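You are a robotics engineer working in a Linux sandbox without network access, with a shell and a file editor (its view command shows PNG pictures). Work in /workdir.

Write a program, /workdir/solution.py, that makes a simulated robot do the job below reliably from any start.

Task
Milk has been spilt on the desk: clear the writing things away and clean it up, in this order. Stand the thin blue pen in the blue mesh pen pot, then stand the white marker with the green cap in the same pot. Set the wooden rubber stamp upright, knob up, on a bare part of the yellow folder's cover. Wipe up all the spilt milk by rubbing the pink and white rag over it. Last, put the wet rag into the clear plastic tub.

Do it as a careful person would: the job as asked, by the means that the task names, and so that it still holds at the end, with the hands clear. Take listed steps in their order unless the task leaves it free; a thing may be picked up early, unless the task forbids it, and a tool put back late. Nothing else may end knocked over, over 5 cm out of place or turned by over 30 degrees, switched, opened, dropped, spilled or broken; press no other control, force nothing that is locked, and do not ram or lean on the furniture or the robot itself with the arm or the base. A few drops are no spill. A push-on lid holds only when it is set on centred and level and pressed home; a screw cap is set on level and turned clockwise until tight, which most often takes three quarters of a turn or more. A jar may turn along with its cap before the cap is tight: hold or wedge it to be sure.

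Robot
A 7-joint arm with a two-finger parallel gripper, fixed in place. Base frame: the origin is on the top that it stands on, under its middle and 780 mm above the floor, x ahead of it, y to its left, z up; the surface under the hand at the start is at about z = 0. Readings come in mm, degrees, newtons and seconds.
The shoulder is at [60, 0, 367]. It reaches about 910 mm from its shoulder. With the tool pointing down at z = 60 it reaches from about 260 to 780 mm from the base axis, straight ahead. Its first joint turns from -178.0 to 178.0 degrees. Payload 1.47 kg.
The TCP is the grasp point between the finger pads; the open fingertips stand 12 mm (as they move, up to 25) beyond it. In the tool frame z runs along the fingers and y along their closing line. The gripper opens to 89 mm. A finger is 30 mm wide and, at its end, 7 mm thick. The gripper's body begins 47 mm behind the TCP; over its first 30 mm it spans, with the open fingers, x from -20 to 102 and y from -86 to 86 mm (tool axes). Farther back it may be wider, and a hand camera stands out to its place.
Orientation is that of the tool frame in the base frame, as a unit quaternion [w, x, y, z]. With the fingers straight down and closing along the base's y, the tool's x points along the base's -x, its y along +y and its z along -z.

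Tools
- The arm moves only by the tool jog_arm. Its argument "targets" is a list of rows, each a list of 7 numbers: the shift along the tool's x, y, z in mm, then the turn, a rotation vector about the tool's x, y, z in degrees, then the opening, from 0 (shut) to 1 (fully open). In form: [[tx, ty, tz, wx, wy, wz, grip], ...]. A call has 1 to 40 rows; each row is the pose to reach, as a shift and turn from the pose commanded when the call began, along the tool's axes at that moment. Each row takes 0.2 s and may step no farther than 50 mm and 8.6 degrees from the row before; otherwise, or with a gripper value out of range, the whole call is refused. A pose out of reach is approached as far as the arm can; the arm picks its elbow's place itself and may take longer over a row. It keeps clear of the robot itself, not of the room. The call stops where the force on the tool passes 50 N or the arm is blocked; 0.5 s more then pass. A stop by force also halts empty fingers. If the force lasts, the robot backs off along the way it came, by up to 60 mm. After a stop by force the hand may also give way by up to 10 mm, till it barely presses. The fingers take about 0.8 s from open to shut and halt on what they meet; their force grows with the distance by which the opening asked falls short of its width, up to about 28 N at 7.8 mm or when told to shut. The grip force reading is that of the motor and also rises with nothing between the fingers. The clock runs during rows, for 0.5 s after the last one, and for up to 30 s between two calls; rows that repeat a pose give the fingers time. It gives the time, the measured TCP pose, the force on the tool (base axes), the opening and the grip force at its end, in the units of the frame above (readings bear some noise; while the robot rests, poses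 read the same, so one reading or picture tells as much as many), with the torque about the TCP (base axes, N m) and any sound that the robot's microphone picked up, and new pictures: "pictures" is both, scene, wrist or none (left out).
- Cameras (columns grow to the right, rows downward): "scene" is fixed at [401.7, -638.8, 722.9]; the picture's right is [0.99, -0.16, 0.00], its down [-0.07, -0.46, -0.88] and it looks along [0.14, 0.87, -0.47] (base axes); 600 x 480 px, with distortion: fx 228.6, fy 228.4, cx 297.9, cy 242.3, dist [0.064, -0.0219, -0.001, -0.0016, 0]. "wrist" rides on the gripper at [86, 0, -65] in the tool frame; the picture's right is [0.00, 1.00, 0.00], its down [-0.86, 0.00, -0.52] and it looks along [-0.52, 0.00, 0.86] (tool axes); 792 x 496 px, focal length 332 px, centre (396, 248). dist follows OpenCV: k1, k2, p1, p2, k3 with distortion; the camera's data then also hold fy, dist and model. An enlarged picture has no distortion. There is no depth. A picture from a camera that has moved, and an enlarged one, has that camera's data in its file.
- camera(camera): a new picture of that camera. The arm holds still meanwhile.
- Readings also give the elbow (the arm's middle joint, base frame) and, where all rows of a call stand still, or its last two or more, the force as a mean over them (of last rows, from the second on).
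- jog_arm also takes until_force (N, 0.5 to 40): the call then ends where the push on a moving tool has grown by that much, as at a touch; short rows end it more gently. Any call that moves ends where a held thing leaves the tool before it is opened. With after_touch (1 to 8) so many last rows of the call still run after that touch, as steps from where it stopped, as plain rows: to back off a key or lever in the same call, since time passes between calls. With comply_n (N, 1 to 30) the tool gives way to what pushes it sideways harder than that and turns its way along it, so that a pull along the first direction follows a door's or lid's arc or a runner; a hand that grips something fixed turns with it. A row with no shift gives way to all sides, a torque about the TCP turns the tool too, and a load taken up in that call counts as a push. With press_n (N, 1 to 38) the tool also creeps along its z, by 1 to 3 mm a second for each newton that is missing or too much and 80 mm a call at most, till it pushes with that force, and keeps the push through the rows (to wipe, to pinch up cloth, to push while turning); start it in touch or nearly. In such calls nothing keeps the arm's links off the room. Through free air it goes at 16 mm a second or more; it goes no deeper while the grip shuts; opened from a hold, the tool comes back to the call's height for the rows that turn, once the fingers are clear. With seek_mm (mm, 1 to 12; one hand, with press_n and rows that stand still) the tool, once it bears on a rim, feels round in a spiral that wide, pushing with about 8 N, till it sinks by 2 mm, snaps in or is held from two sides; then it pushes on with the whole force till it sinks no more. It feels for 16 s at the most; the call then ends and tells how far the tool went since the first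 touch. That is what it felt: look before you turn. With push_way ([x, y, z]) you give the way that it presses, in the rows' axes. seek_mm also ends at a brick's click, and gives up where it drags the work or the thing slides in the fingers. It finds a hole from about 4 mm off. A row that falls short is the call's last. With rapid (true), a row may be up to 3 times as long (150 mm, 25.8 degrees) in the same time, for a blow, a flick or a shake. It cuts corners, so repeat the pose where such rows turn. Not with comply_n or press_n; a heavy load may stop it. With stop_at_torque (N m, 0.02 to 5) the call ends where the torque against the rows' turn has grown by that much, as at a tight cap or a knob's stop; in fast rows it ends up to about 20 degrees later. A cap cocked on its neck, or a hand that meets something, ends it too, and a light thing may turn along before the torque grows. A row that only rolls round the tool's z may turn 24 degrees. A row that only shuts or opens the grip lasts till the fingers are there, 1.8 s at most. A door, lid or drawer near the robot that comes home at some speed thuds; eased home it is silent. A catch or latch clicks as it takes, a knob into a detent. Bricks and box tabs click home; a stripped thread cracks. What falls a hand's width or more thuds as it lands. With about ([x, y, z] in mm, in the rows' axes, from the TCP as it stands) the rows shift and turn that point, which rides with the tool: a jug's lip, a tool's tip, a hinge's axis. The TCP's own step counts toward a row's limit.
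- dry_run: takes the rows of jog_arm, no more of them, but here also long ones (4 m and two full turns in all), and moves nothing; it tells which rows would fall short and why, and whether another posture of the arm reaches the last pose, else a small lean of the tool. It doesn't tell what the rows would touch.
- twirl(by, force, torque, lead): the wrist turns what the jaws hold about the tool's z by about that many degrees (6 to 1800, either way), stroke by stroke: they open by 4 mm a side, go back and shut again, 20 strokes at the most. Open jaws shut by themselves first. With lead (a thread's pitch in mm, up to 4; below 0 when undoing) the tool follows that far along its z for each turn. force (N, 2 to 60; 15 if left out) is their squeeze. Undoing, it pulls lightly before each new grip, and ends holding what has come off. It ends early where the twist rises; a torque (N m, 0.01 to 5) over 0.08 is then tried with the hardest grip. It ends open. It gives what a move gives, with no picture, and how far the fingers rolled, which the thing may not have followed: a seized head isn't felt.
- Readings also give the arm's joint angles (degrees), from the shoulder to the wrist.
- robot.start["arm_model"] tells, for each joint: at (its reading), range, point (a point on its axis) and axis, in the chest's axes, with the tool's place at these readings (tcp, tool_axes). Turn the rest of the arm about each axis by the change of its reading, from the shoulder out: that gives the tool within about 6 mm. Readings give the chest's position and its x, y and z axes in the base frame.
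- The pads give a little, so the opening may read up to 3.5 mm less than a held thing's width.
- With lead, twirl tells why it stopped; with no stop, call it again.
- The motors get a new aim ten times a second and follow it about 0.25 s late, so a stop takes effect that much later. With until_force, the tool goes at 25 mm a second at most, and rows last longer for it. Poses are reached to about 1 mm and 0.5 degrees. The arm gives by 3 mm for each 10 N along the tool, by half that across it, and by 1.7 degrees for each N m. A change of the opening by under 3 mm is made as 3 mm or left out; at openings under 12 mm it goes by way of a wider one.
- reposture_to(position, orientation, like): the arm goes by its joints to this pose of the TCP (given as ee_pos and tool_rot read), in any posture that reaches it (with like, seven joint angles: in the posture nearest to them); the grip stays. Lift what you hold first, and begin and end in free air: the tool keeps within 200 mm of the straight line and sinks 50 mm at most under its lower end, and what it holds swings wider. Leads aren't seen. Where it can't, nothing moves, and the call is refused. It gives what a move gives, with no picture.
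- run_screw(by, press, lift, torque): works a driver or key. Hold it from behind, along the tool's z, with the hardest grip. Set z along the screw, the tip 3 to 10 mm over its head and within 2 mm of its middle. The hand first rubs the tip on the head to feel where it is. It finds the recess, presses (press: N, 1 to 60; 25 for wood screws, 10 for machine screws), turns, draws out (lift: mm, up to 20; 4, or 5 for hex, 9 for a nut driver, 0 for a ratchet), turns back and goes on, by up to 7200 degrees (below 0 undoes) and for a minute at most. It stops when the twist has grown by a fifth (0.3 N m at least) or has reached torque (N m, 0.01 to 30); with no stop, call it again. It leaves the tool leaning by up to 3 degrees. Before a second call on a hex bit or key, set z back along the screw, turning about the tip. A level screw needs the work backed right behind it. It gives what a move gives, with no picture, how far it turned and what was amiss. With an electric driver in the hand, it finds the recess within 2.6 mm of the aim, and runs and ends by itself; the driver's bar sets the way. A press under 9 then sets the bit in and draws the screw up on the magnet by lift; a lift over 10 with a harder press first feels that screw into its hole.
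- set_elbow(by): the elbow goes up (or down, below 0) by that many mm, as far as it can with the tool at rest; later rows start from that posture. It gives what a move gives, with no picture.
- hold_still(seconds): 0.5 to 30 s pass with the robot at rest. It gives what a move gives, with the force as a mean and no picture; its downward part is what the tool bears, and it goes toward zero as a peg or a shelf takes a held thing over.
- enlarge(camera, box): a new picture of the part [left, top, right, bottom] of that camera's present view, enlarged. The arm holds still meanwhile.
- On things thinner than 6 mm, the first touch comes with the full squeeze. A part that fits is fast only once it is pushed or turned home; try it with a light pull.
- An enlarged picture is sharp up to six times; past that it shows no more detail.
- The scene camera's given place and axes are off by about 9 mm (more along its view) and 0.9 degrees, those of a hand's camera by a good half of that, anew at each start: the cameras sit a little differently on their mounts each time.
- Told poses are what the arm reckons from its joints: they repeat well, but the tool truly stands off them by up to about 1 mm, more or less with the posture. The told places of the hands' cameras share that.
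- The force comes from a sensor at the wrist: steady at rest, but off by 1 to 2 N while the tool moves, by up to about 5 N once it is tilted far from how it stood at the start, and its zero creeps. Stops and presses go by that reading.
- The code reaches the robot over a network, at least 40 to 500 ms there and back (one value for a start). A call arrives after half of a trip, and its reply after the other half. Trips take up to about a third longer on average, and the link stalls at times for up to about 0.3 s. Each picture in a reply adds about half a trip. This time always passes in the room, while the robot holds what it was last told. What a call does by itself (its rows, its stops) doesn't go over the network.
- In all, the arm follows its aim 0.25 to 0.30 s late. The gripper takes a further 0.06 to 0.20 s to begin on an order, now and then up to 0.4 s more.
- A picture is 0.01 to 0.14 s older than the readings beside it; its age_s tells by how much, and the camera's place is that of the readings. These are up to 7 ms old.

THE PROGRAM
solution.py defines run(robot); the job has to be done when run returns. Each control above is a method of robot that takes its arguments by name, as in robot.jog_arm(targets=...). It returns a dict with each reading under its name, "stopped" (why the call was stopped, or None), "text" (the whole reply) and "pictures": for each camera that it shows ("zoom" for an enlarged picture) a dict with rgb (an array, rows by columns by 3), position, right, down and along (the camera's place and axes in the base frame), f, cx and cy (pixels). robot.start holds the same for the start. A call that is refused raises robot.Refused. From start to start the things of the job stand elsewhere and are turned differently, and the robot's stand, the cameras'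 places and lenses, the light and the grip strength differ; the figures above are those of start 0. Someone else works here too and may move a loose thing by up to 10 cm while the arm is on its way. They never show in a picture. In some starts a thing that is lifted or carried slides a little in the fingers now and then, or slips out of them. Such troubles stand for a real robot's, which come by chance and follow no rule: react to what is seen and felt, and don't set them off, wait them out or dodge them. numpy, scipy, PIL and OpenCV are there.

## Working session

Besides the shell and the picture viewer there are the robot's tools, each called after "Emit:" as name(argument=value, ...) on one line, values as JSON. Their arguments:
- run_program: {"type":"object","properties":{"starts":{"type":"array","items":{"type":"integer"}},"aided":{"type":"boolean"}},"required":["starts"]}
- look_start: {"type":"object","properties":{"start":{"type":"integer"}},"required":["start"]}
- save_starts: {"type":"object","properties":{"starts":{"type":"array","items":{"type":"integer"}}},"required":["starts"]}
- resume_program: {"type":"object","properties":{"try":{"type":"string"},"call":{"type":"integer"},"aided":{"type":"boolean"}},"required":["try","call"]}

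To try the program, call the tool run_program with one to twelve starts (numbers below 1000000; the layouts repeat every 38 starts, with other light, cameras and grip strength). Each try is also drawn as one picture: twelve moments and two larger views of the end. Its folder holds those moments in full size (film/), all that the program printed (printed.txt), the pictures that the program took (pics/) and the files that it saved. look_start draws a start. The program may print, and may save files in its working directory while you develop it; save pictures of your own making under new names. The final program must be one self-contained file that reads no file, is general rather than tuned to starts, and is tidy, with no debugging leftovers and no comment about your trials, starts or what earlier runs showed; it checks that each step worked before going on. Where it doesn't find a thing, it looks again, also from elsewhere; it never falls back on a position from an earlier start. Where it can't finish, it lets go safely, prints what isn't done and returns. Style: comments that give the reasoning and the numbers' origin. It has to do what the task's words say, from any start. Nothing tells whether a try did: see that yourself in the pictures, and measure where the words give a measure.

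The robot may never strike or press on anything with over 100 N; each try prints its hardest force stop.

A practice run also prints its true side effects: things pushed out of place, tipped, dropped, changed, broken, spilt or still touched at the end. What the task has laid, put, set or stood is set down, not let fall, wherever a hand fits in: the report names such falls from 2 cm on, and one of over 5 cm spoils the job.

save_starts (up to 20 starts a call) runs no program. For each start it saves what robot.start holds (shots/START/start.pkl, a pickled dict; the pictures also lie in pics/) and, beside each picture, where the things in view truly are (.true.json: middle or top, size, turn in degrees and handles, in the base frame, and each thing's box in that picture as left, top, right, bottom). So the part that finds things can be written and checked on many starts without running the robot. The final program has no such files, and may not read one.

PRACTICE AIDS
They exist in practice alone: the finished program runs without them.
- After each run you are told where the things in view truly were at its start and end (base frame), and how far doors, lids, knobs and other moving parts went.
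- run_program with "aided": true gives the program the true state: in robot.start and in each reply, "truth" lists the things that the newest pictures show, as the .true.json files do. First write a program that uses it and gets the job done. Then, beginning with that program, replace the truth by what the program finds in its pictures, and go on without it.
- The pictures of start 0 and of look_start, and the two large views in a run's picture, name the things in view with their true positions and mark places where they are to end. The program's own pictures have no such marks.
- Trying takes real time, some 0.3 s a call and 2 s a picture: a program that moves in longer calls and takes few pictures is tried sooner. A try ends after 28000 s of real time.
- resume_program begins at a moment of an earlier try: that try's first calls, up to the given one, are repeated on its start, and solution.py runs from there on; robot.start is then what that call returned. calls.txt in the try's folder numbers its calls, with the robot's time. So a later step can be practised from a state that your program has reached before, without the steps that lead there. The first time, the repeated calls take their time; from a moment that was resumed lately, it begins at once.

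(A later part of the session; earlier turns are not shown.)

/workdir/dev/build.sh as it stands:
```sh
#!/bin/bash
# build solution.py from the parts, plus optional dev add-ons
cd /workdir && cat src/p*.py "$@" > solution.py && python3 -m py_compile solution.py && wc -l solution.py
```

```bash
cd /workdir && cat src/p7* && cat dev/x_log.py
```

```text
# ----------------------------------------------------------------------------------
# Looking
# ----------------------------------------------------------------------------------

# Eye, target and the picture's top for a survey, from the robot's base along the folder's
# sides. Together they show each part of the desk from three sides or more.
SURVEY = [((560, 130, 560), (600, 170, 0), 20), ((690, 70, 430), (760, 70, 0), 0),
          ((585, -170, 400), (600, -60, 0), 90), ((540, 60, 400), (510, 10, 0), 0),
          ((480, -130, 400), (330, -35, 0), 0), ((460, 60, 390), (250, -5, 0), 0)]


class Eyes:
    """Takes pictures with both cameras, and keeps the scene up to date by them."""

    def __init__(self, robot, arm):
        self.robot, self.arm = robot, arm
        self.fixed = robot.camera(camera="scene")["pictures"]["scene"]
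        self.errors = dict.fromkeys(("wrist", "scene"), (np.zeros(6), np.zeros(2)))
        self.calibrated = set()
        self.scene = None
        self.misses = 0      # how many surveys in a row have failed to show everything

    def solids(self):
        if self.scene is None:      # until the desk is known, stay above the screen's height
            return STAND + [lambda p: p[..., 2] - 310]
        return self.scene.solids()

    def view(self, picture, camera):
        arm, tool, load = self.arm, self.arm.pose, []
        robot = finger_outlines(tool, arm.width)
        if camera == "scene":
            robot += arm_outlines(tool, arm.joints)
        if arm.limp:      # once it is bunched up, it also stands out along the fingers
            tips = tool.pos + fingertip(0) * tool.rot[:, 2]
            load = [tips + np.vstack([RAG.hull, -RAG.hull @ tool.rot.T])]
        elif len(arm.load):
            load = [outline_round(carried(tool, arm.load) + [0, 0, 0, 3])]
        view = View(picture, robot, load)
        view.correct(*self.errors[camera])
        return view

    def snap(self):
        return self.view(self.robot.camera(camera="wrist")["pictures"]["wrist"], "wrist")

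    def watch(self, point, width):
        """The fixed camera's enlarged view of so many mm round a point, or of the nearest part."""
        whole = View(self.fixed)
        local = (point - whole.place) @ whole.axes
        slope = local[:2] / max(local[2], 150)
        distortion = 1 + self.fixed["dist"][0] * min(slope @ slope, 1)
        middle = whole.middle + whole.focal * slope * distortion
        size = np.array(whole.rgb.shape[1::-1], float)
        half = size / 2 * np.clip(whole.focal * width / max(local[2], 150) / size[0], 1 / 6, 0.9)
        middle = np.clip(middle, half + 1, size - half - 1)
        box = np.round([*(middle - half), *(middle + half)]).astype(int).tolist()
        return self.view(self.robot.enlarge(camera="scene", box=box)["pictures"]["zoom"], "scene")

    def watched(self, point, width=460):
        """A list with that view, provided that the fixed camera has been set right."""
        return [self.watch(point, width)] if "scene" in self.calibrated else []

    def blocking(self, plan, rise):
        """How far (0 to 1) the arm hides what is under the hand from the fixed camera."""
        sight = [rod(np.array(self.fixed["position"]), plan.pose.pos * [1, 1, 0.4], 0)]
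        tool, links = forward([plan.joints])
        return np.mean([ramp(min(gap(sight, links - drop, LINK_RADII),
                                 gap_at(sight, shifted(tool, -drop), BODY_SPHERES)), 35, -15)
                        for drop in (0, rise * UP)])

    def in_plain_view(self, options, rise):
        """The best of the plans, counting it against them if they block the fixed camera."""
        return min(options[:300], key=lambda plan: plan.cost + 4 * self.blocking(plan, rise))

    def look(self, poses, cost):
        """A list with the view from the best of these poses; empty if none can be reached."""
        arm, solids = self.arm, self.solids()
        cost = cost + tightness(arm.clearance(poses, solids), 40, 15)
        for option in rank(cost, [poses], solids, arm.joints)[:3]:
            if arm.travel(option.joints, solids):
                return [self.snap()]
        return []

    def look_from(self, eye, target, top):
        """Looks from about there; the eye may give way outward or upward, the picture may turn."""
        out, up, roll = combinations([0, 50], [0, 50], [0, -15, 15, -30, 30, -60, 60])
        eyes = eye + np.outer(out, unit(level(eye))) + np.outer(up, UP)
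        return self.look(viewpoints(eyes, target, heading(top + roll)),
                         (out + up) / 30 + (roll / 17) ** 2)

    def look_at(self, target, count=3, distance=290):
        """Steep, close views of a point, from places at least 120 mm apart."""
        azimuth, tilt, top = combinations(np.arange(0.0, 360, 30), [10.0, 22.0, 34.0],
                                          np.arange(0.0, 360, 30))
        eyes = target - distance * leaning(azimuth, tilt)
        poses, cost, views = viewpoints(eyes, target, heading(top)), ((tilt - 20) / 16) ** 2, []
        for _ in range(count):
            views += self.look(poses, cost)
            for view in views[-1:]:
                cost = np.where(length(eyes - view.place) < 120, np.inf, cost)
        return views

    def look_for_milk(self):
        """Where milk shows in views from three sides.

        The hand points beside and below the spill, so that neither fingers nor rag hide it.
        """
        scene, views = self.scene, []
        points = scene.chart.points[scene.chart.grown(scene.milk, 25)][::25]
        target = points.mean(0)
        azimuth, tilt, past = combinations(np.arange(0.0, 360, 15), [34.0, 42.0], [60, -60])
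        eyes = target - 410 * leaning(azimuth, tilt)
        poses = viewpoints(eyes, eyes + leaning(azimuth + past, tilt - 15), heading(azimuth + past))
        hidden = ~np.array([scene.in_sight(eye, points) for eye in eyes])
        cost = 15 * hidden.mean(1)
        for _ in range(2):
            views += self.look(poses, cost)
            for view in views[-1:]:
                cost = cost + 30 * (hidden & ~scene.in_sight(view.place, points)).mean(1)
                cost[length(eyes - view.place) < 130] = np.inf
        return scene.milk_seen(views + self.watched(target, 400))

    def find_folder(self):
        """Looks ahead, then to either side, from high up, until the whole folder has been seen."""
        here, plane = self.arm.pose, Pose(25 * UP, np.eye(3))      # the cover's mean height
        self.arm.go(Pose(at_height(here.pos, max(here.pos[2], 450)), here.rot))
        for azimuth in (0.0, 50.0, -50.0):
            out = heading(azimuth)
            views = self.look_from(480 * out + 620 * UP, 540 * out, azimuth)
            yellow = yellow_area(views, plane) if views else []
            if len(yellow) > 200 and folder_outline(views, plane) is None:
                toward = bearing(yellow.mean(0))
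                views += self.look_from(470 * heading(toward - 15) + 600 * UP,
                                        600 * heading(toward), toward)
            folder = folder_outline(views, plane) if views else None
            if folder is not None:
                return folder
        raise Trouble("the yellow folder is nowhere to be seen")

    def survey(self, held):
        """Looks the whole desk over and finds everything on it anew.

        After each survey that has missed something, all the viewpoints shift another way.
        """
        self.scene = scene = self.scene or Scene(self.find_folder())
        axes, views, fixed = scene.room.rot, [], []
        shift = 60 * heading(110.0 * self.misses) * (self.misses > 0)
        self.misses += 1      # until the end shows otherwise
        for number, (eye, target, top) in enumerate(SURVEY):
            views += self.look_from(axes @ (eye + shift), axes @ target, bearing(axes[:, 0]) + top)
            if number % 2:
                fixed.append(self.watch(axes @ [540, 20, 0], 800))
        if len(views) < 3:
            raise Trouble("the desk can't be looked over")
        self.calibrate(views, fixed, Chart(axes @ [520, 0, 0], 480, 1.5))
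        scene.survey = views
        stamped = STAMP in scene.poses and scene.inside_cover(scene.poses[STAMP].pos) > 0
        if not stamped or scene.cover_has_moved(views):      # the stamp would hide part of it
            scene.map_cover(views)
        if scene.milk is None:
            scene.map_top(views)
            scene.map_milk(views)
        if held is not RAG:
            scene.map_rag(views)
        scene.lost = [thing for thing in RIGID if thing is not held and not self.locate(thing)]
        scene.earlier = {thing: fixed for thing in RIGID if thing is not held}
        if not scene.lost and scene.milk is not None and scene.rag is not None:
            self.misses = 0

    def calibrate(self, views, fixed, chart):
        """The wrist camera is set right by its own views, the fixed one by the wrist camera's."""
        if "wrist" not in self.calibrated:
            mount, agreeing = calibrate(views, itertools.combinations(views, 2), chart, [5, 0.5])
            cast = colour_cast(views, self.scene.poses[FOLDER])
            self.set_right("wrist", views, mount, cast, agreeing)
        if "scene" not in self.calibrated:
            pairs = list(itertools.product(fixed, views))
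            for _ in range(2):      # it starts far off, and finds more matches the second time
                mount, agreeing = calibrate(fixed, pairs, chart, [10, 0.9])
            spots = chart.points[::8, ::8].reshape(-1, 3)
            cloth = spots[overlay(views, "cloth", spots) > 0.9]
            self.set_right("scene", fixed, mount, cast_between(fixed, views, cloth), agreeing)

    def set_right(self, camera, views, mount, cast, agreeing):
        self.errors[camera] = mount, cast
        for view in views:
            view.correct(mount, cast)
        if agreeing > 100:      # good views give several hundred
            self.calibrated.add(camera)

    def locate(self, thing):
        """Seeks a thing in the survey, and from close by if its fit is weak; tells if it is found.

        One that isn't found may only be hidden, so its earlier place is still kept clear.
        """
        scene = self.scene
        if scene.in_pot(thing):      # it stays there unless it shows elsewhere; another may hide it
            scene.search(thing, scene.survey)
            return True
        earlier = scene.poses.get(thing)
        for _ in range(2):
            best = scene.best_fit(thing, scene.survey)
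            if best.pose is None:
                break
            scene.note(thing, best.pose)
            if best.score > thing.sure + 0.1:
                return True
            closer = self.look_at(at_height(best.pose.pos, 30))
            scene.survey += closer
            if closer and scene.search(thing, closer):
                return True
            if earlier is None:
                del scene.poses[thing]
            else:
                scene.note(thing, earlier)
        return False


# ---- development add-on: logs calls, compares estimates with the truth, saves replies ----
import pickle, time, traceback
_NAMES = {PEN: ('pen', 0), MARKER: ('marker pen', 0), POT: ('pen pot', 0), TUB: ('clear tub', 90), STAMP: ('rubber stamp', 0)}
_TRUTH, _LOG, _LINES, _print = {}, [], [], print
def print(*a, **k):
    line = ' '.join(map(str, a))
    _LINES.append(line)
    if line[:3] in ('Try', 'Not', 'The', 'Tra'):
        _print(line[:150])

np.set_printoptions(precision=1, suppress=True, linewidth=200)


class _Spy:
    def __init__(self, robot):
        self._r, self.start, self.Refused, self.n = robot, robot.start, robot.Refused, 0
        self._keep('start', {}, robot.start)

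    def _keep(self, name, kw, r):
        d = dict(r)
        d['pictures'] = {k: dict(p, rgb=cv2.imencode('.png', np.asarray(p['rgb'], np.uint8))[1]) for k, p in (r.get('pictures') or {}).items() }
        _LOG.append((name, kw, d))
        for t in r.get('truth') or []:
            old = _TRUTH.get(t['name'])
            if old is not None and length(np.array(old['centre']) - t['centre']) > 4 and t['name'] in ('pen', 'pen pot', 'marker pen', 'clear tub', 'rubber stamp', 'yellow folder'):
                print(f"      TRUTH {t['name']} {old['centre']} -> {t['centre']}")
            _TRUTH[t['name']] = t

    def __getattr__(self, name):
        def call(**kw):
            try:
                r = getattr(self._r, name)(**kw)
            except self.Refused as e:
                print(f'   ? {name} REFUSED {e}')
                _LOG.append((name, kw, str(e)))
                raise
            self.n += 1
            self._keep(name, kw, r)
            extra = {k: v for k, v in kw.items() if k not in ('targets', 'position', 'orientation', 'like', 'camera')}
            if 'ee_pos' in r and name not in ('camera', 'dry_run'):
                print(f"  {self.n:3d} t{r.get('t', 0):.0f} {name[:7]} {len(kw.get('targets', [])) or ''} {extra or ''} {np.array(r['ee_pos'])} F{np.array(r['ft_force'])} w{r['gripper_width']} {(r['stopped'] or '')[:90]} {r.get('sound') or r.get('sounds') or ''}")
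            else:
                print(f"  {self.n:3d} {name} {r.get('would fall short', '')}")
            return r
        return call


def _centre(thing, pose):
    return pose.pos + {POT: 49, TUB: 30, STAMP: 39}.get(thing, 0) * pose.rot[:, 2]

_best = Scene.best_fit
def _logged_best(self, thing, views):
    t0 = time.process_time()
    best = _best(self, thing, views)
    t = _TRUTH.get(_NAMES[thing][0])
    text = ''
    if best.pose is not None:
        centre = _centre(thing, best.pose)
        text = f"at {centre} z{np.round(best.pose.rot[:, 2], 2).tolist()}" + (f" err {centre - t['centre']}" if t else '')
    print(f"      fit {thing.name} {len(views)}v {best.score:.2f} {text} {time.process_time() - t0:.1f}s")
    return best
Scene.best_fit = _logged_best

_moved = Scene.has_moved
def _logged_moved(self, thing, close, fixed):
    out = _moved(self, thing, close, fixed)
    if out:
        text = ''
        if thing is not FOLDER:
            pose = pick(self.poses[thing], None)
            text = f"{[(round(float(score(thing, pose, [v])[0]), 2), round(float(share_in_view(thing, pose, v)[0]), 2)) for v in close + fixed]} change {[round(float(change_since(thing, pose, v, self.earlier[thing])[0]), 2) for v in fixed if self.earlier.get(thing)]}"
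            t = _TRUTH.get(_NAMES[thing][0])
            text += f" err {_centre(thing, self.poses[thing]) - t['centre']}" if t else ''
        print(f"      MOVED {thing.name} {text}")
    return out
Scene.has_moved = _logged_moved

_measure = Job.measure_grip
def _logged_measure(self, views):
    before = self.grip
    _measure(self, views)
    if self.held is RAG: return
    thing, tool = self.held, self.arm.pose
    t = _TRUTH.get(_NAMES[thing][0])
    views = [v.showing_load() for v in views]
    self.scene.prepare(thing, views)
    P = pick(compose(tool, self.grip), None)
    each = [(score(thing, P, [v]), share_in_view(thing, P, v)) for v in views]
    print(f"      grip {thing.name} {_centre(thing, self.grip)} z{np.round(self.grip.rot[:, 2], 2).tolist()} {[(round(float(a[0]), 2), round(float(b[0]), 2)) for a, b in each]}" + (f" truth {(t['centre'] - tool.pos) @ tool.rot}" if t else '') + (f' REGRIP from {_centre(thing, before)}' if before is not self.grip else ''))
Job.measure_grip = _logged_measure

_seen = Scene.milk_seen
def _logged_seen(self, views):
    out = _seen(self, views)
    print('      milk seen', len(views), 'views', [(self.chart.points[p].mean(0)[:2].round().tolist(), int(self.chart.area(p))) for p in patches(out)])
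    return out
Scene.milk_seen = _logged_seen

_strokes = Sweep.strokes
def _logged_strokes(self, area, angle):
    out = _strokes(self, area, angle)
    lean = self.poses(self.hub).rot[:, 2]
    print(f"      strokes {len(out)} hub {self.hub} tilt {angle_between(lean, -UP):.0f} az {bearing(lean):.0f} joints {self.joints.round()} drawn in {length(out[1:-1] - zigzag(area, angle)).max():.0f}")
    return out
Sweep.strokes = _logged_strokes

_right = Eyes.set_right
def _logged_right(self, camera, views, mount, cast, agreeing):
    print('      calibration', camera, np.round(mount, 2).tolist(), np.round(cast.astype(float), 2).tolist(), agreeing)
    _right(self, camera, views, mount, cast, agreeing)
Eyes.set_right = _logged_right

for _class, _names in ((Eyes, ['survey']), (Job, ['take', 'put', 'choose_grip', 'recover', 'pinch_rag', 'rub', 'stow_rag', 'set_aside'])):
    for _name in _names:
        def _wrap(f, _name=_name):
            def g(self, *a, **k):
                print(f"== {_name} {' '.join(getattr(x, 'name', '') for x in a)}")
                out = f(self, *a, **k)
                if _name == 'survey':
                    area = lambda m: None if m is None else f'{self.scene.chart.points[m].mean(0)} {m.sum() * 6.25:.0f}'
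                    print('      milk', area(self.scene.milk), 'rag', area(self.scene.rag))
                if _name == 'choose_grip':
                    print(f"      cost {out[0].cost:.1f} opening {out[1]} tilt {angle_between(out[0].pose.rot[:, 2], -UP):.0f} joints {np.round(out[0].joints)}")
                return out
            return g
        setattr(_class, _name, _wrap(getattr(_class, _name)))

_recover = Job.recover
def _traced_recover(self):
    import sys
    if not isinstance(sys.exc_info()[1], Trouble):
        print(traceback.format_exc())
    _recover(self)
Job.recover = _traced_recover

_run = run
def run(robot):
    t0 = time.process_time()
    try:
        _run(_Spy(robot))
    except Exception:
        print(traceback.format_exc()); _print(traceback.format_exc()[-600:])
    finally:
        print('cpu', time.process_time() - t0)
        open('log.txt', 'w').write('\n'.join(_LINES) + '\n')
        pickle.dump(_LOG, open('log.pkl', 'wb'))
```

```bash
cd /workdir && cat src/p4* && dev/build.sh dev/x_log.py && md5sum solution.py
```

```text
# ----------------------------------------------------------------------------------
# Finding things. A rigid thing is a set of coloured edges; its pose is the one at which
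# the pictures show each colour inside its edge and not outside. Sizes are from pictures.
# ----------------------------------------------------------------------------------

# A faint edge may have its own colour on both sides; there any step in the picture counts.
Edge = namedtuple("Edge", "colour weight inside outside faint", defaults=[False])
Fit = namedtuple("Fit", "pose score")


def edge(colour, weight, points, outward, depths, faint=False):
    """Pairs of probes astride an outline; mixed depths give both a wide and a sharp optimum."""
    depth = np.resize(np.array(depths, float), points.shape[-2])[:, None]
    return Edge(colour, weight, points - depth * outward, points + depth * outward, faint)


def circle(count):
    return heading(np.arange(count) * 360 / count)


def yaws(step, span=360):
    return turn(UP, np.arange(0.0, span, step))


def oblong(half_x, half_y, count):
    """Points along the straight parts of a rectangle's four sides, and their outward normals."""
    normals = np.repeat(circle(4), count, 0)
    along = np.cross(UP, normals) * np.tile(np.linspace(-0.75, 0.75, count), 4)[:, None]
    return (normals + along) * [half_x, half_y, 0], normals


class Stick:
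    """A pen or marker. Its z runs from the end that should stand uppermost to the other one."""
    sure = 0.55                          # the least score that is taken for a sighting
    slants, best_slant = np.arange(40, 101, 10), 58      # between the fingers and its lower end
    rise = 118.0                         # it comes down from 20 mm over the pot's rim

    def __init__(self, name, half, radius, bands, holds, pot_allowance):
        self.name, self.half, self.radius = name, half, radius
        self.pot_allowance = pot_allowance      # makes up for the contrast that is lost in the pot
        self.bands = bands      # colour, from, to, weight
        self.holds = holds      # place along z, and its cost: near an end, for the pot is deep
        self.colour, begin, end, _ = bands[0]
        self.coloured = np.linspace(begin + 20, end - 20, 3)
        self.spheres = np.array([(0, 0, z, radius)
                                 for z in np.linspace(radius - half, half - radius, 15)])

    def ends(self, pose):
        """Both ends, the lower one first."""
        reach = self.half * pose.rot[:, 2] * math.copysign(1, pose.rot[2, 2])
        return pose.pos - reach, pose.pos + reach

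    def solid(self, pose):
        return rod(*self.ends(pose), self.radius + 1)

    def edges(self, eye):
        front = unit(level(eye))[:, None]
        side = np.cross(UP, front)
        for colour, begin, end, weight in self.bands:
            count = max(2, round((end - begin) / 8))
            middle = np.linspace(begin + 3, end - 3, count).repeat(2)[:, None] * UP
            outward = side * np.resize([1, -1], 2 * count)[:, None]
            yield edge(colour, 0.75 * weight, middle + self.radius * outward, outward,
                       [2, 2, 3.5, 3.5])
            ends = np.tile([begin, end], 3)[:, None] * UP + 0.8 * self.radius * front
            yield edge(colour, 0.25 * weight, ends, np.tile([-1, 1], 3)[:, None] * UP,
                       [1.5, 1.5, 3, 3, 6, 6])


class Pot:
    """The mesh is nearly clear; its solid floor and its rim show."""
    name, sure = "pot", 0.42
    radius, height, floor = 40.0, 98.0, 2.0

    def solid(self, pose):
        return wall(lambda p: length(level(p - pose.pos)) - self.radius + 1, self.height)

    def edges(self, eye):
        outward = circle(24)
        yield edge("blue", 0.4, self.radius * outward + self.floor * UP, outward, [3, 6, 12])
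        rim = (self.radius - 1) * outward + (self.height - 3) * UP
        across = unit(np.cross(np.cross(UP, outward), eye[:, None] - rim))
        yield Edge("blue", 0.6, rim, rim + np.resize([5, 7, -6], 24)[:, None] * across)


class Tub:
    """Its long side is its x. The floor shows best; the rim where no wall lies behind it."""
    name, sure = "tub", 0.3
    half, height = np.array([80.0, 55.0]), 60.0

    def beyond_rim(self, pose, points):
        return outside(np.abs((points - pose.pos) @ pose.rot[:, :2]) - self.half)

    def solid(self, pose):
        return wall(lambda p: self.beyond_rim(pose, p) + 2, self.height)

    def edges(self, eye):
        floor, outward = oblong(*(self.half - 6), 8)
        yield edge("lilac", 0.6, floor, outward, [3, 6, 12, 20])
        rim = oblong(*self.half, 8)[0] + self.height * UP
        facing = dot(eye[:, None] - rim, outward - 0.1 * UP) > 0
        yield edge("lilac", 0.4, np.where(facing, floor, rim), outward, [2, 4, 8])


class Folder:
    """The yellow cover, on a sloping stack. Its x is its long side; x and y lead off the robot."""
    name, half = "folder", np.array([175.0, 124.5])

    def solid(self, pose):
        # The blue folders under it stand out by up to 50 mm toward the robot.
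        return block(pose.pos + pose.rot @ [3, -25, -28], pose.rot, np.array([182, 150, 30]))


class Stamp:
    """Its origin is the middle of its sole, its x the sole's long side. It is held by its knob."""
    name, sure = "stamp", 0.5
    half, knob, radius = np.array([31.0, 16.0, 10.5]), 62.0, 15.5
    holds, slants, best_slant, rise = [(knob, 0)], np.arange(0, 71, 10), 30, 40.0
    spheres = np.array([(0, 0, knob, radius)]
                       + [(x, y, 10, 10) for x in (-22, 0, 22) for y in (-7, 7)])

    def solid(self, pose):
        body = block(pose.pos + self.half[2] * pose.rot[:, 2], pose.rot, self.half)
        handle = rod(pose.pos, pose.pos + self.knob * pose.rot[:, 2], self.radius + 1)
        return lambda p: np.minimum(body(p), handle(p))

    def edges(self, eye):
        """On the cloth's orange it shows by a fine outline alone, round a knob without pattern."""
        towards, knob = unit(eye - self.knob * UP), self.knob * UP
        outward = circle(20) @ frame(towards, np.cross(towards, UP + 1e-3)).mT
        yield edge("wood", 0.45, knob + self.radius * outward, outward, [1.3], faint=True)
        yield edge("wood", -0.25, knob + 0.6 * self.radius * outward, outward, [1.3], faint=True)
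        yield edge("raised wood", 0.1, knob + self.radius * outward, outward, [3, 7])
        # The block's outline is made of two of the four rounded edges along each axis.
        axes, signs, shares = combinations(range(3), [1, -1], [-0.7, 0, 0.7])
        along = np.eye(3)[axes]
        outward = signs[:, None] * unit(np.cross(along, eye[:, None]))
        rim = (np.sign(outward) + shares[:, None] * along + UP) * (self.half - 1.6)
        yield edge("wood", 0.25, rim, outward, [1.3], faint=True)
        core = np.vstack([knob + 10 * circle(8), np.outer([25, 35, 45, 53, 61, 70], UP),
                          np.stack(combinations([-24, -10, 10, 24], [-9, 9], 16), -1)])
        yield Edge("raised wood", 0.3, core, None)


class Rag:
    """A pinched fold holds the fingers 3.6 mm apart; the rest hangs 145 mm below their tips."""
    name, radius, rise = "rag", 1.0, 185.0
    spheres = np.array([(0, 0, -80, 45), (0, 0, -125, 45.0)])
    hull = np.vstack([radius * circle(8) + z * UP
                      for radius, z in ((22, 8), (60, -70), (60, -155))])


PEN = Stick("pen", 71, 4.8, [("blue", -62, 20, 0.65), ("dark", 20, 53, 0.35)],
            [(-52, 0), (-45, 0.4), (-36, 1.5), (42, 2.5), (34, 3.5)], 0.13)
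MARKER = Stick("marker", 68, 9, [("green", -68, -20, 0.55), ("white", -20, 61, 0.35),
                                 ("green", 61, 68, 0.1)],
               [(-52, 0), (-45, 0.4), (-37, 1.5), (52, 1), (45, 1.4), (37, 2.5)], 0.27)
POT, TUB, FOLDER, STAMP, RAG = Pot(), Tub(), Folder(), Stamp(), Rag()
RIGID = (POT, TUB, PEN, MARKER, STAMP)      # the pot first: the sticks are also sought in it


def contrast(view, part, inside, outside):
    """How clearly the view shows an edge at each pair of probes, and whether it shows them."""
    colour, seen = lookup(view.colour(part.colour), inside), lookup(view.clear, inside)
    if outside is None:
        return colour, seen
    seen = seen * lookup(view.clear, outside)
    if part.faint:
        step = ramp(length(lookup(view.logs, inside) - lookup(view.logs, outside)), 0.04, 0.2)
        return step * (0.3 + 0.7 * colour), seen
    return colour - lookup(view.colour(part.colour), outside), seen


def probe(thing, poses, views):
    """For each edge: its weight, each probe's contrast summed over views, and how many see it."""
    for parts in zip(*(thing.edges(apply(poses.rot.mT, view.place - poses.pos)) for view in views)):
        total, sight = 0, 0
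        for view, part in zip(views, parts):
            values, seen = contrast(view, part, *(
                None if probes is None else view.pixel(poses.pos[:, None] + probes @ poses.rot.mT)
                for probes in (part.inside, part.outside)))
            total, sight = total + values * seen, sight + seen
        yield parts[0].weight, total, sight


def score(thing, poses, views):
    """For each pose, the mean contrast across the thing's edges: 1 at best, about 0 by chance."""
    # What few of the views show, or only in part, doesn't count in full.
    enough = np.interp(len(views), [1, 2, 7], [0.6, 0.8, 2.5])
    return sum(weight * total.mean(1) / np.maximum(sight.mean(1), enough)
               for weight, total, sight in probe(thing, poses, views))


def share_in_view(thing, poses, view):
    return np.mean([sight.mean(1) for _, _, sight in probe(thing, poses, [view])], 0)


def change_since(thing, poses, view, earlier):
    """The share of a thing's contrast that has changed since earlier views from the same place.

    Only probes count that are in sight both times; 0.15 is added to the whole, for the noise.
    """
    change, whole = 0, 0.15
    for (weight, now, seen), (_, then, sight) in zip(probe(thing, poses, [view]),
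                                                     probe(thing, poses, earlier)):
        then = then / np.maximum(sight, 1)
        change = change + weight * (then * seen - now * np.minimum(sight, 1)).mean(1)
        whole = whole + weight * then.mean(1)
    return np.abs(change) / np.maximum(whole, 0.15)


def freedoms(shifts, turns):
    """The ways in which a fit may move a thing: rows of a shift and a turn, each a first step."""
    return np.array([[*s, 0, 0, 0] for s in shifts] + [[0, 0, 0, *t] for t in turns], float)


SLIDING = freedoms(4 * np.eye(3)[:2], [6 * UP])
FLOATING = freedoms(4 * np.eye(3), 4 * np.eye(3))


def fit(thing, starts, views, ways, keep=8, doubt=lambda poses: 0):
    """Cross-entropy search: a cloud of poses round each good start draws in on its best sixth."""
    def merit(poses):
        return score(thing, poses, views) - doubt(poses)

    poses = pick(starts, np.argsort(-merit(starts))[:keep])
    random, count, size = np.random.default_rng(0), len(poses.pos), 18 * len(ways)
    mean, cloud = np.zeros((count, 1, len(ways))), np.tile(np.eye(len(ways)), (count, 1, 1))

    def moved(steps):
        moves = steps @ ways
        turns = turn(moves[..., 3:], length(moves[..., 3:]))
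        return Pose((poses.pos[:, None] + moves[..., :3]).reshape(-1, 3),
                    (turns @ poses.rot[:, None]).reshape(-1, 3, 3))

    for rounds in range(3 * len(ways)):
        steps = random.normal(size=(len(mean), size, len(ways))) @ np.linalg.cholesky(cloud).mT
        scores = merit(moved(mean + steps)).reshape(-1, size)
        best = np.take_along_axis(steps, np.argsort(-scores)[:, :size // 6, None], 1)
        mean = mean + best.mean(1, keepdims=True)
        cloud = 0.4 * cloud + 0.6 * best.mT @ best / (size // 6)
        if rounds == 3:      # by now the two best clouds have shown themselves
            left = np.argsort(-scores.max(1))[:2]
            poses, mean, cloud = pick(poses, left), mean[left], cloud[left]
    scores = merit(moved(mean))
    return Fit(pick(moved(mean), scores.argmax()), scores.max())


def fit_in_pot(stick, pot, views):
    """The likeliest of all the ways in which a stick can stand in the pot.

    The pen's blue is lost against the pot's, so a stroke of its colour also counts where it is
    darker than both its sides. A view counts as far as it shows the stick from the side.
    """
    disc = (35 - stick.radius) * np.vstack([k / 4 * circle(max(6 * k, 1)) for k in range(5)])
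    mouth = np.vstack([disc[:37], (37 - stick.radius) * circle(60)]) + (POT.height - 2) * UP
    foot, top, sign = combinations(range(len(disc)), range(len(mouth)), [1, -1])
    upward = unit(mouth[top] - disc[foot])
    poses = Pose(pot.pos + disc[foot] + 3 * UP + stick.half * upward,
                 frame(sign[:, None] * upward, np.array([0, 1.0, 0])))
    scores, axes = stick.pot_allowance, poses.rot[:, None, :, 2]
    for colour, begin, end, _ in stick.bands:
        middle = poses.pos[:, None] + np.arange(begin + 4, end, 8.0)[:, None] * axes
        total, sight = 0, 0
        for view in views:
            side, pixels = np.cross(axes, unit(view.place - middle)), view.pixel(middle)
            across = view.pixel(middle + stick.radius * unit(side)) - pixels
            maps = np.dstack([view.colour(colour), view.logs[..., 2]])
            left, right, *inner = (lookup(maps, pixels + radii * across)
                                   for radii in (-1.55, 1.55, -0.5, 0.5))
            share, light = np.moveaxis(np.mean(inner, 0), -1, 0)
            steps = [np.maximum(share - beside[..., 0],
                                share * ramp(beside[..., 1] - light, 0, 0.25))
                     for beside in (left, right)]
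            seen = lookup(view.clear, pixels) * ramp(length(side), 0.1, 0.45)
            total, sight = total + (np.minimum(*steps) * seen).mean(1), sight + seen.mean(1)
        scores = scores + total / np.maximum(sight, 1.3) / len(stick.bands)
    return Fit(pick(poses, scores.argmax()), scores.max())


def overlay(views, colour, points):
    """How far the views that see these points agree that they have the colour."""
    total = sum(view.sample(view.colour(colour), points) for view in views)
    return total / np.maximum(sum(view.sample(view.clear, points) for view in views), 1)


def peaks(chart, values, size, count):
    """The places of the strongest patches of about this size."""
    values = blur(values, size / chart.step / 3)
    rows, columns = np.nonzero((values >= cv2.dilate(values, chart.disc(size))) & (values > 0.05))
    best = np.argsort(-values[rows, columns])[:count]
    return chart.point(columns[best], rows[best])


def patches(mask):
    """The connected parts of a mask, largest first."""
    labels, count = ndimage.label(mask)
    return [labels == i + 1 for i in np.argsort(-np.bincount(labels.ravel())[1:])[:min(count, 12)]]


def spread(points, rots, anchors=0):
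    """Poses of all these orientations that bring a place along the thing's z to each point."""
    point, rot, anchor = combinations(np.arange(len(points)), np.arange(len(rots)), anchors)
    return Pose(points[point] - anchor[:, None] * rots[rot, :, 2], rots[rot])
2478 solution.py
5c990582a22798fa11eba8960012192c  solution.py
```

Emit:
run_program(starts=[1012], aided=true)

```text
start 1012: the program ran to its end; ended at 469 s after 283 calls; force stops 0; side effects: none; picture: runs/026_start1012/film.png
truly, at the start (base frame, mm): pen middle [827.0, -62.0, 5.0], turned -30.0 degrees; pen pot middle [526.0, -84.0, 49.0], turned 28.0 degrees; marker pen middle [698.0, 37.0, 9.0], turned 62.0 degrees; rubber stamp middle [340.0, -50.0, 39.0], turned 23.0 degrees; yellow folder middle [603.0, 370.0, 25.0], turned 6.0 degrees; pink rag middle [867.0, 219.0, 8.0], its own corners [[801.0, 137.0, 1.0], [923.0, 185.0, 1.0], [942.0, 296.0, 5.0], [790.0, 297.0, 1.0]], 46% lying open; clear tub middle [302.0, 61.0, 30.0], turned -87.0 degrees; computer case middle [325.0, 544.0, 145.0], turned -5.0 degrees; document wallet middle [300.0, 750.0, 474.0], turned -3.0 degrees; document wallet middle [304.0, 750.0, 482.0], turned 0.0 degrees; document wallet middle [308.0, 750.0, 490.0], turned 3.0 degrees; small bubble wrap scrap middle [255.0, 315.0, 18.0], its own corners [[240.0, 261.0, 10.0], [308.0, 296.0, 29.0], [269.0, 368.0, 7.0], [202.0, 331.0, 3.0]], 95% lying open; far lead plug middle [375.0, 429.0, 20.0], turned 150.0 degrees; far power lead middle [354.0, 420.0, 6.0]; computer video plug middle [163.0, 580.0, 75.0], turned -95.0 degrees; near video lead plug middle [369.0, 337.0, 8.0], turned -98.0 degrees
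truly, at the end (base frame, mm): pen middle [512.0, -104.0, 73.0], turned 40.0 degrees; pen pot middle [526.0, -84.0, 49.0], turned 28.0 degrees; marker pen middle [524.0, -95.0, 67.0], turned -94.0 degrees; rubber stamp middle [701.0, 317.0, 62.0], turned 24.0 degrees; yellow folder middle [603.0, 370.0, 25.0], turned 6.0 degrees; pink rag middle [290.0, 57.0, 24.0], its own corners [[270.0, 45.0, 5.0], [284.0, 18.0, 5.0], [278.0, 68.0, 5.0], [279.0, 84.0, 7.0]], 15% lying open; clear tub middle [302.0, 61.0, 30.0], turned -86.0 degrees; near power lead middle [296.0, 236.0, 6.0]; near lead plug middle [317.0, 259.0, 20.0], turned 125.0 degrees; crumpled plastic bag middle [312.0, 246.0, 4.0], its own corners [[209.0, 159.0, 7.0], [398.0, 169.0, 0.0], [416.0, 330.0, 1.0], [216.0, 328.0, 0.0]], 80% lying open; near lead connector middle [282.0, 304.0, 9.0], turned -84.0 degrees; small bubble wrap scrap middle [255.0, 315.0, 18.0], its own corners [[240.0, 261.0, 10.0], [308.0, 296.0, 29.0], [269.0, 368.0, 7.0], [202.0, 331.0, 3.0]], 95% lying open; near video lead plug middle [369.0, 337.0, 8.0], turned -98.0 degrees; video lead middle [496.0, 307.0, 4.0]; far lead connector middle [401.0, 349.0, 9.0], turned -92.0 degrees; top paper sheet middle [536.0, 339.0, 26.0], its own corners [[449.0, 224.0, 14.0], [644.0, 244.0, 16.0], [622.0, 454.0, 37.0], [427.0, 433.0, 36.0]], 100% lying open
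truly, parts that move: computer power button slides from 0 (shut) to 2 (open) mm: -0 at the start, -0 to -0 on the way, -0 at the end; lower blue folder cover turns from 0 (shut) to 178 (open) degrees: -0 at the start, -0 to -0 on the way, -0 at the end; upper blue folder cover turns from 0 (shut) to 178 (open) degrees: -0 at the start, -0 to -0 on the way, -0 at the end; yellow folder cover turns from 0 (shut) to 178 (open) degrees: -0 at the start, -0 to -0 on the way, -0 at the end; number pad zero key slides from 0 (shut) to 3 (open) mm: -0 at the start, -0 to -0 on the way, -0 at the end; left key slides from 0 (shut) to 3 (open) mm: -0 at the start, -0 to -0 on the way, -0 at the end; down key slides from 0 (shut) to 3 (open) mm: -0 at the start, -0 to -0 on the way, -0 at the end; right key slides from 0 (shut) to 3 (open) mm: -0 at the start, -0 to -0 on the way, -0 at the end
Trying again: the pen isn't seen where it belongs
The job is done.
```

```bash
cd /workdir && cp bak/solution_v1.py solution.py && grep -v -E '^\s+[0-9]+ (camera|enlarge|dry_run)' runs/026_start1012/log.txt | grep -v reposture | grep -v 'repostu' | sed -n 1,140p | cut -c1-190 | grep -v 'jog_arm 4 ' 
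```

```text
== survey 
    2 t2 jog_arm 2  [311.9 397.1 449.6] F[ 0.1  0.  -0.2] w88.8  
      calibration wrist [5.23, 6.08, 0.88, -0.48, 0.1, 0.08] [-0.02, -0.07] 896
      calibration scene [-1.63, 4.57, 3.87, -0.02, -0.12, 0.06] [-0.01, -0.08] 1067
      fit pot 6v 0.71 at [525.8 -83.9  49. ] z[0.0, 0.0, 1.0] err [-0.2  0.1  0. ] 0.2s
      fit tub 6v 0.59 at [299.4  61.1  30. ] z[0.0, 0.0, 1.0] err [-2.6  0.1  0. ] 0.3s
      fit pen 6v 0.82 at [829.3 -61.4   4.8] z[0.87, -0.49, 0.0] err [ 2.3  0.6 -0.2] 0.2s
      fit marker 6v 0.82 at [697.6  37.1   9. ] z[-0.48, -0.88, 0.0] err [-0.4  0.1  0. ] 0.3s
      fit stamp 6v 0.68 at [339.7 -50.8  39. ] z[0.0, 0.0, 1.0] err [-0.3 -0.8  0. ] 1.7s
      milk [801.7  49.1   0. ] 12000 rag [861.5 217.1   0. ] 18388
== take pen 
== choose_grip pen 
      cost 0.5 opening 31.6 tilt 20 joints [ -1.  59.  -0.  74. -18.  31.  43.]
   20 t39 jog_arm 1  [360.8  89.5 333.3] F[-0.1  0.1 -0.1] w32.1  
   25 t50 jog_arm 3 {'until_force': 5} [786.6 -37.   84.2] F[-0.1  0.   0.1] w32.1  
   28 t52 hold_st  {'seconds': 0.5} [786.6 -36.9  84.1] F[0.  0.  0.2] w32.1  
   29 t55 jog_arm 11 {'until_force': 5} [785.5 -36.7  33.5] F[-0.3  0.2  0. ] w32.1  
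   30 t58 jog_arm 8 {'until_force': 3.5} [785.8 -36.1  28.4] F[-0.2  0.2  0.7] w32.1 stopped in row 8: the force on the tool changed by as much as was asked; the commanded pos 
   31 t59 hold_st  {'seconds': 0.5} [785.8 -36.1  28.4] F[-0.2  0.1  0.5] w32.1  
   32 t60 jog_arm 1  [786.  -35.9  28.7] F[0.2 0.2 0.8] w12.0  
      TRUTH pen [828.0, -60.0, 5.0] -> [828.0, -61.0, 60.0]
      grip pen [39.1  0.  39.6] z[0.94, 0.0, 0.34] [(0.67, 0.82), (0.76, 0.78)] truth [37.5  0.1 38.5]
== put  pot
      TRUTH pen [828.0, -61.0, 60.0] -> [521.0, -100.0, 193.0]
   38 t70 jog_arm 24  [526.6 -80.3 242.8] F[-0.1  0.1 -0.1] w12.0  
      grip pen [39.1  0.  39.6] z[0.94, 0.0, 0.34] [(0.15, 0.77), (0.88, 0.77)] truth [36.9 -0.1 39.2]
   41 t74 jog_arm 1  [526.7 -80.7 243.2] F[-0.1  0.2  0. ] w12.0  
      TRUTH pen [521.0, -100.0, 193.0] -> [521.0, -99.0, 86.0]
   42 t79 jog_arm 22 {'until_force': 5} [526.5 -79.6 136.5] F[-0.1  0.   0.1] w12.0  
   43 t81 hold_st  {'seconds': 1.0} [526.4 -79.5 136.4] F[-0.2  0.   0.1] w12.0  
   66 t117 hold_st  {'seconds': 1.0} [527.4 -79.6 125.1] F[-0.4  0.2  1. ] w12.0  
      TRUTH pen [522.0, -99.0, 75.0] -> [513.0, -105.0, 73.0]
   68 t119 jog_arm 1  [527.2 -79.5 124.7] F[-0.1 -0.2 -0.1] w30.0  
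   69 t121 jog_arm 6  [526.3 -78.9 195.1] F[-0.1  0.2  0. ] w30.0  
   70 t123 jog_arm 1  [526.4 -78.9 194.8] F[-0.2  0.1 -0.2] w88.3  
      fit pot 3v 0.76 at [526.2 -84.   49. ] z[0.0, 0.0, 1.0] err [ 0.2 -0.   0. ] 0.1s
      fit pen 3v 0.54 at [510.6 -88.2  69.8] z[-0.06, -0.33, 0.94] err [-2.4 16.8 -3.2] 0.4s
Trying again: the pen isn't seen where it belongs
== recover 
   77 t132 jog_arm 1  [460.6   7.8 222.3] F[-0.3 -0.1  0. ] w88.3  
== survey 
      fit pot 6v 0.70 at [526.  -84.7  49. ] z[0.0, 0.0, 1.0] err [-0.  -0.7 -0. ] 0.2s
      fit tub 6v 0.58 at [299.7  60.9  30. ] z[0.0, 0.0, 1.0] err [-2.3 -0.1  0. ] 0.3s
      fit pen 6v 0.59 at [ 511.4 -105.2   71.8] z[-0.15, -0.2, 0.97] err [-1.6 -0.2 -1.2] 0.8s
      fit marker 6v 0.83 at [697.4  37.3   9. ] z[-0.48, -0.88, 0.0] err [-0.6  0.3  0. ] 0.4s
      fit stamp 6v 0.68 at [339.8 -51.   39. ] z[0.0, 0.0, 1.0] err [-0.2 -1.   0. ] 1.6s
      milk [801.7  49.1   0. ] 12000 rag [861.4 216.7   0. ] 18381
== take marker 
== choose_grip marker 
      cost 0.5 opening 40 tilt 22 joints [ 14.  63.   0.  61. -24.  65. -34.]
   93 t161 jog_arm 1  [361.   89.8 333.2] F[-0.1  0.1 -0.1] w39.6  
   98 t170 jog_arm 3 {'until_force': 5} [718.7  85.1  87.2] F[-0.3  0.1 -0.1] w39.6  
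  101 t172 hold_st  {'seconds': 0.5} [718.7  85.2  87.5] F[-0.2  0.1  0. ] w39.6  
  102 t175 jog_arm 11 {'until_force': 5} [718.7  84.1  35.8] F[-0.3  0.3 -0.2] w39.6  
  103 t177 jog_arm 7 {'until_force': 3.5} [718.9  84.3  31.8] F[-0.3  0.3  0.9] w39.6 stopped in row 7: the force on the tool changed by as much as was asked; the commanded pos 
  104 t179 hold_st  {'seconds': 0.5} [718.9  84.1  31.8] F[-0.5  0.4  0.4] w39.6  
  105 t180 jog_arm 1  [718.9  84.6  31.7] F[-0.1  0.1  0.1] w20.4  
      TRUTH marker pen [698.0, 36.0, 9.0] -> [698.0, 37.0, 64.0]
      grip marker [-40.9  -0.   39.3] z[-0.94, -0.0, 0.34] [(0.13, 0.65), (0.53, 0.89)] truth [-41.    1.1  39.3]
== put  pot
      TRUTH marker pen [698.0, 37.0, 63.0] -> [525.0, -78.0, 187.0]
  111 t191 jog_arm 27  [521.5 -65.5 242.3] F[-0.1  0.3 -0.2] w20.4  
      grip marker [-40.9  -0.   39.3] z[-0.94, -0.0, 0.34] [(0.01, 0.64), (0.57, 0.78)] truth [-41.1   1.3  38.8]
  114 t194 jog_arm 1  [522.2 -66.2 242.1] F[-0.2  0.2 -0.4] w20.4  
      TRUTH marker pen [525.0, -78.0, 187.0] -> [526.0, -78.0, 80.0]
  115 t199 jog_arm 22 {'until_force': 5} [521.9 -66.8 135.6] F[-0.1  0.2 -0.3] w20.4  
  116 t201 hold_st  {'seconds': 1.0} [521.8 -66.6 135.5] F[-0.1  0.2 -0.4] w20.4  
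  134 t229 hold_st  {'seconds': 1.0} [523.  -66.6 127.3] F[-0.4  0.1  0.4] w20.4  
      TRUTH marker pen [527.0, -78.0, 72.0] -> [524.0, -95.0, 67.0]
  136 t231 jog_arm 1  [523.  -66.6 127.2] F[-0.3  0.1 -0.1] w38.4  
  137 t233 jog_arm 6  [522.5 -67.  197.3] F[ 0.   0.2 -0.3] w38.4  
  138 t235 jog_arm 1  [522.4 -67.  197.1] F[-0.2  0.1 -0.2] w88.8  
      fit pot 3v 0.67 at [526.4 -83.6  49. ] z[0.0, 0.0, 1.0] err [ 0.4  0.4 -0. ] 0.1s
      fit marker 3v 0.66 at [529.  -91.4  62.4] z[0.06, 0.48, -0.87] err [ 5.   3.6 -4.6] 0.6s
== take stamp 
== choose_grip stamp 
      cost 0.2 opening 53.0 tilt 30 joints [-27.   1.   0. 156.  42.  44.  32.]
  145 t244 jog_arm 1  [515.6 -98.2 262.4] F[-0.2  0.2  0.1] w52.8  
  150 t250 jog_arm 2 {'until_force': 5} [339.4 -57.  127.5] F[-0.1 -0.2  0.1] w52.8  
  153 t252 hold_st  {'seconds': 0.5} [339.3 -57.1 127.6] F[-0.1 -0.2  0.1] w52.8  
  154 t255 jog_arm 11 {'until_force': 5} [339.5 -57.4  77.2] F[-0.1  0.   0. ] w52.8  
  155 t257 jog_arm 5 {'until_force': 3.5} [339.  -57.2  73.4] F[ 0.   0.  -0.1] w52.8  
  156 t258 hold_st  {'seconds': 0.5} [338.9 -57.2  73.4] F[0. 0. 0.] w52.8  
  157 t260 jog_arm 1  [338.9 -57.2  73.5] F[0.  0.1 0.4] w31.2  
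      TRUTH rubber stamp [340.0, -50.0, 39.0] -> [340.0, -50.0, 94.0]
      grip stamp [11.7  0.  33.1] z[-0.5, -0.0, -0.87] [(0.44, 0.8), (0.31, 0.44)] truth [11.4 -0.  33.9]
== put  folder
      TRUTH rubber stamp [340.0, -50.0, 93.0] -> [700.0, 318.0, 99.0]
  163 t268 jog_arm 18  [699.  307.6 132.5] F[ 0.   0.  -0.7] w31.2  
      grip stamp [11.7  0.  33.1] z[-0.5, -0.0, -0.87] [(0.27, 0.8), (0.48, 0.49)] truth [11.   0.5 33.3]
  166 t270 jog_arm 1  [698.7 305.5 131.9] F[ 0.1  0.  -0.4] w31.2  
      TRUTH rubber stamp [699.0, 316.0, 98.0] -> [700.0, 317.0, 71.0]
  167 t272 jog_arm 6 {'until_force': 5} [699.7 306.2 104.6] F[ 0.  -0.1 -0.4] w31.2  
  168 t274 hold_st  {'seconds': 1.0} [699.8 306.2 104.4] F[ 0.  -0.1 -0.4] w31.2  
```

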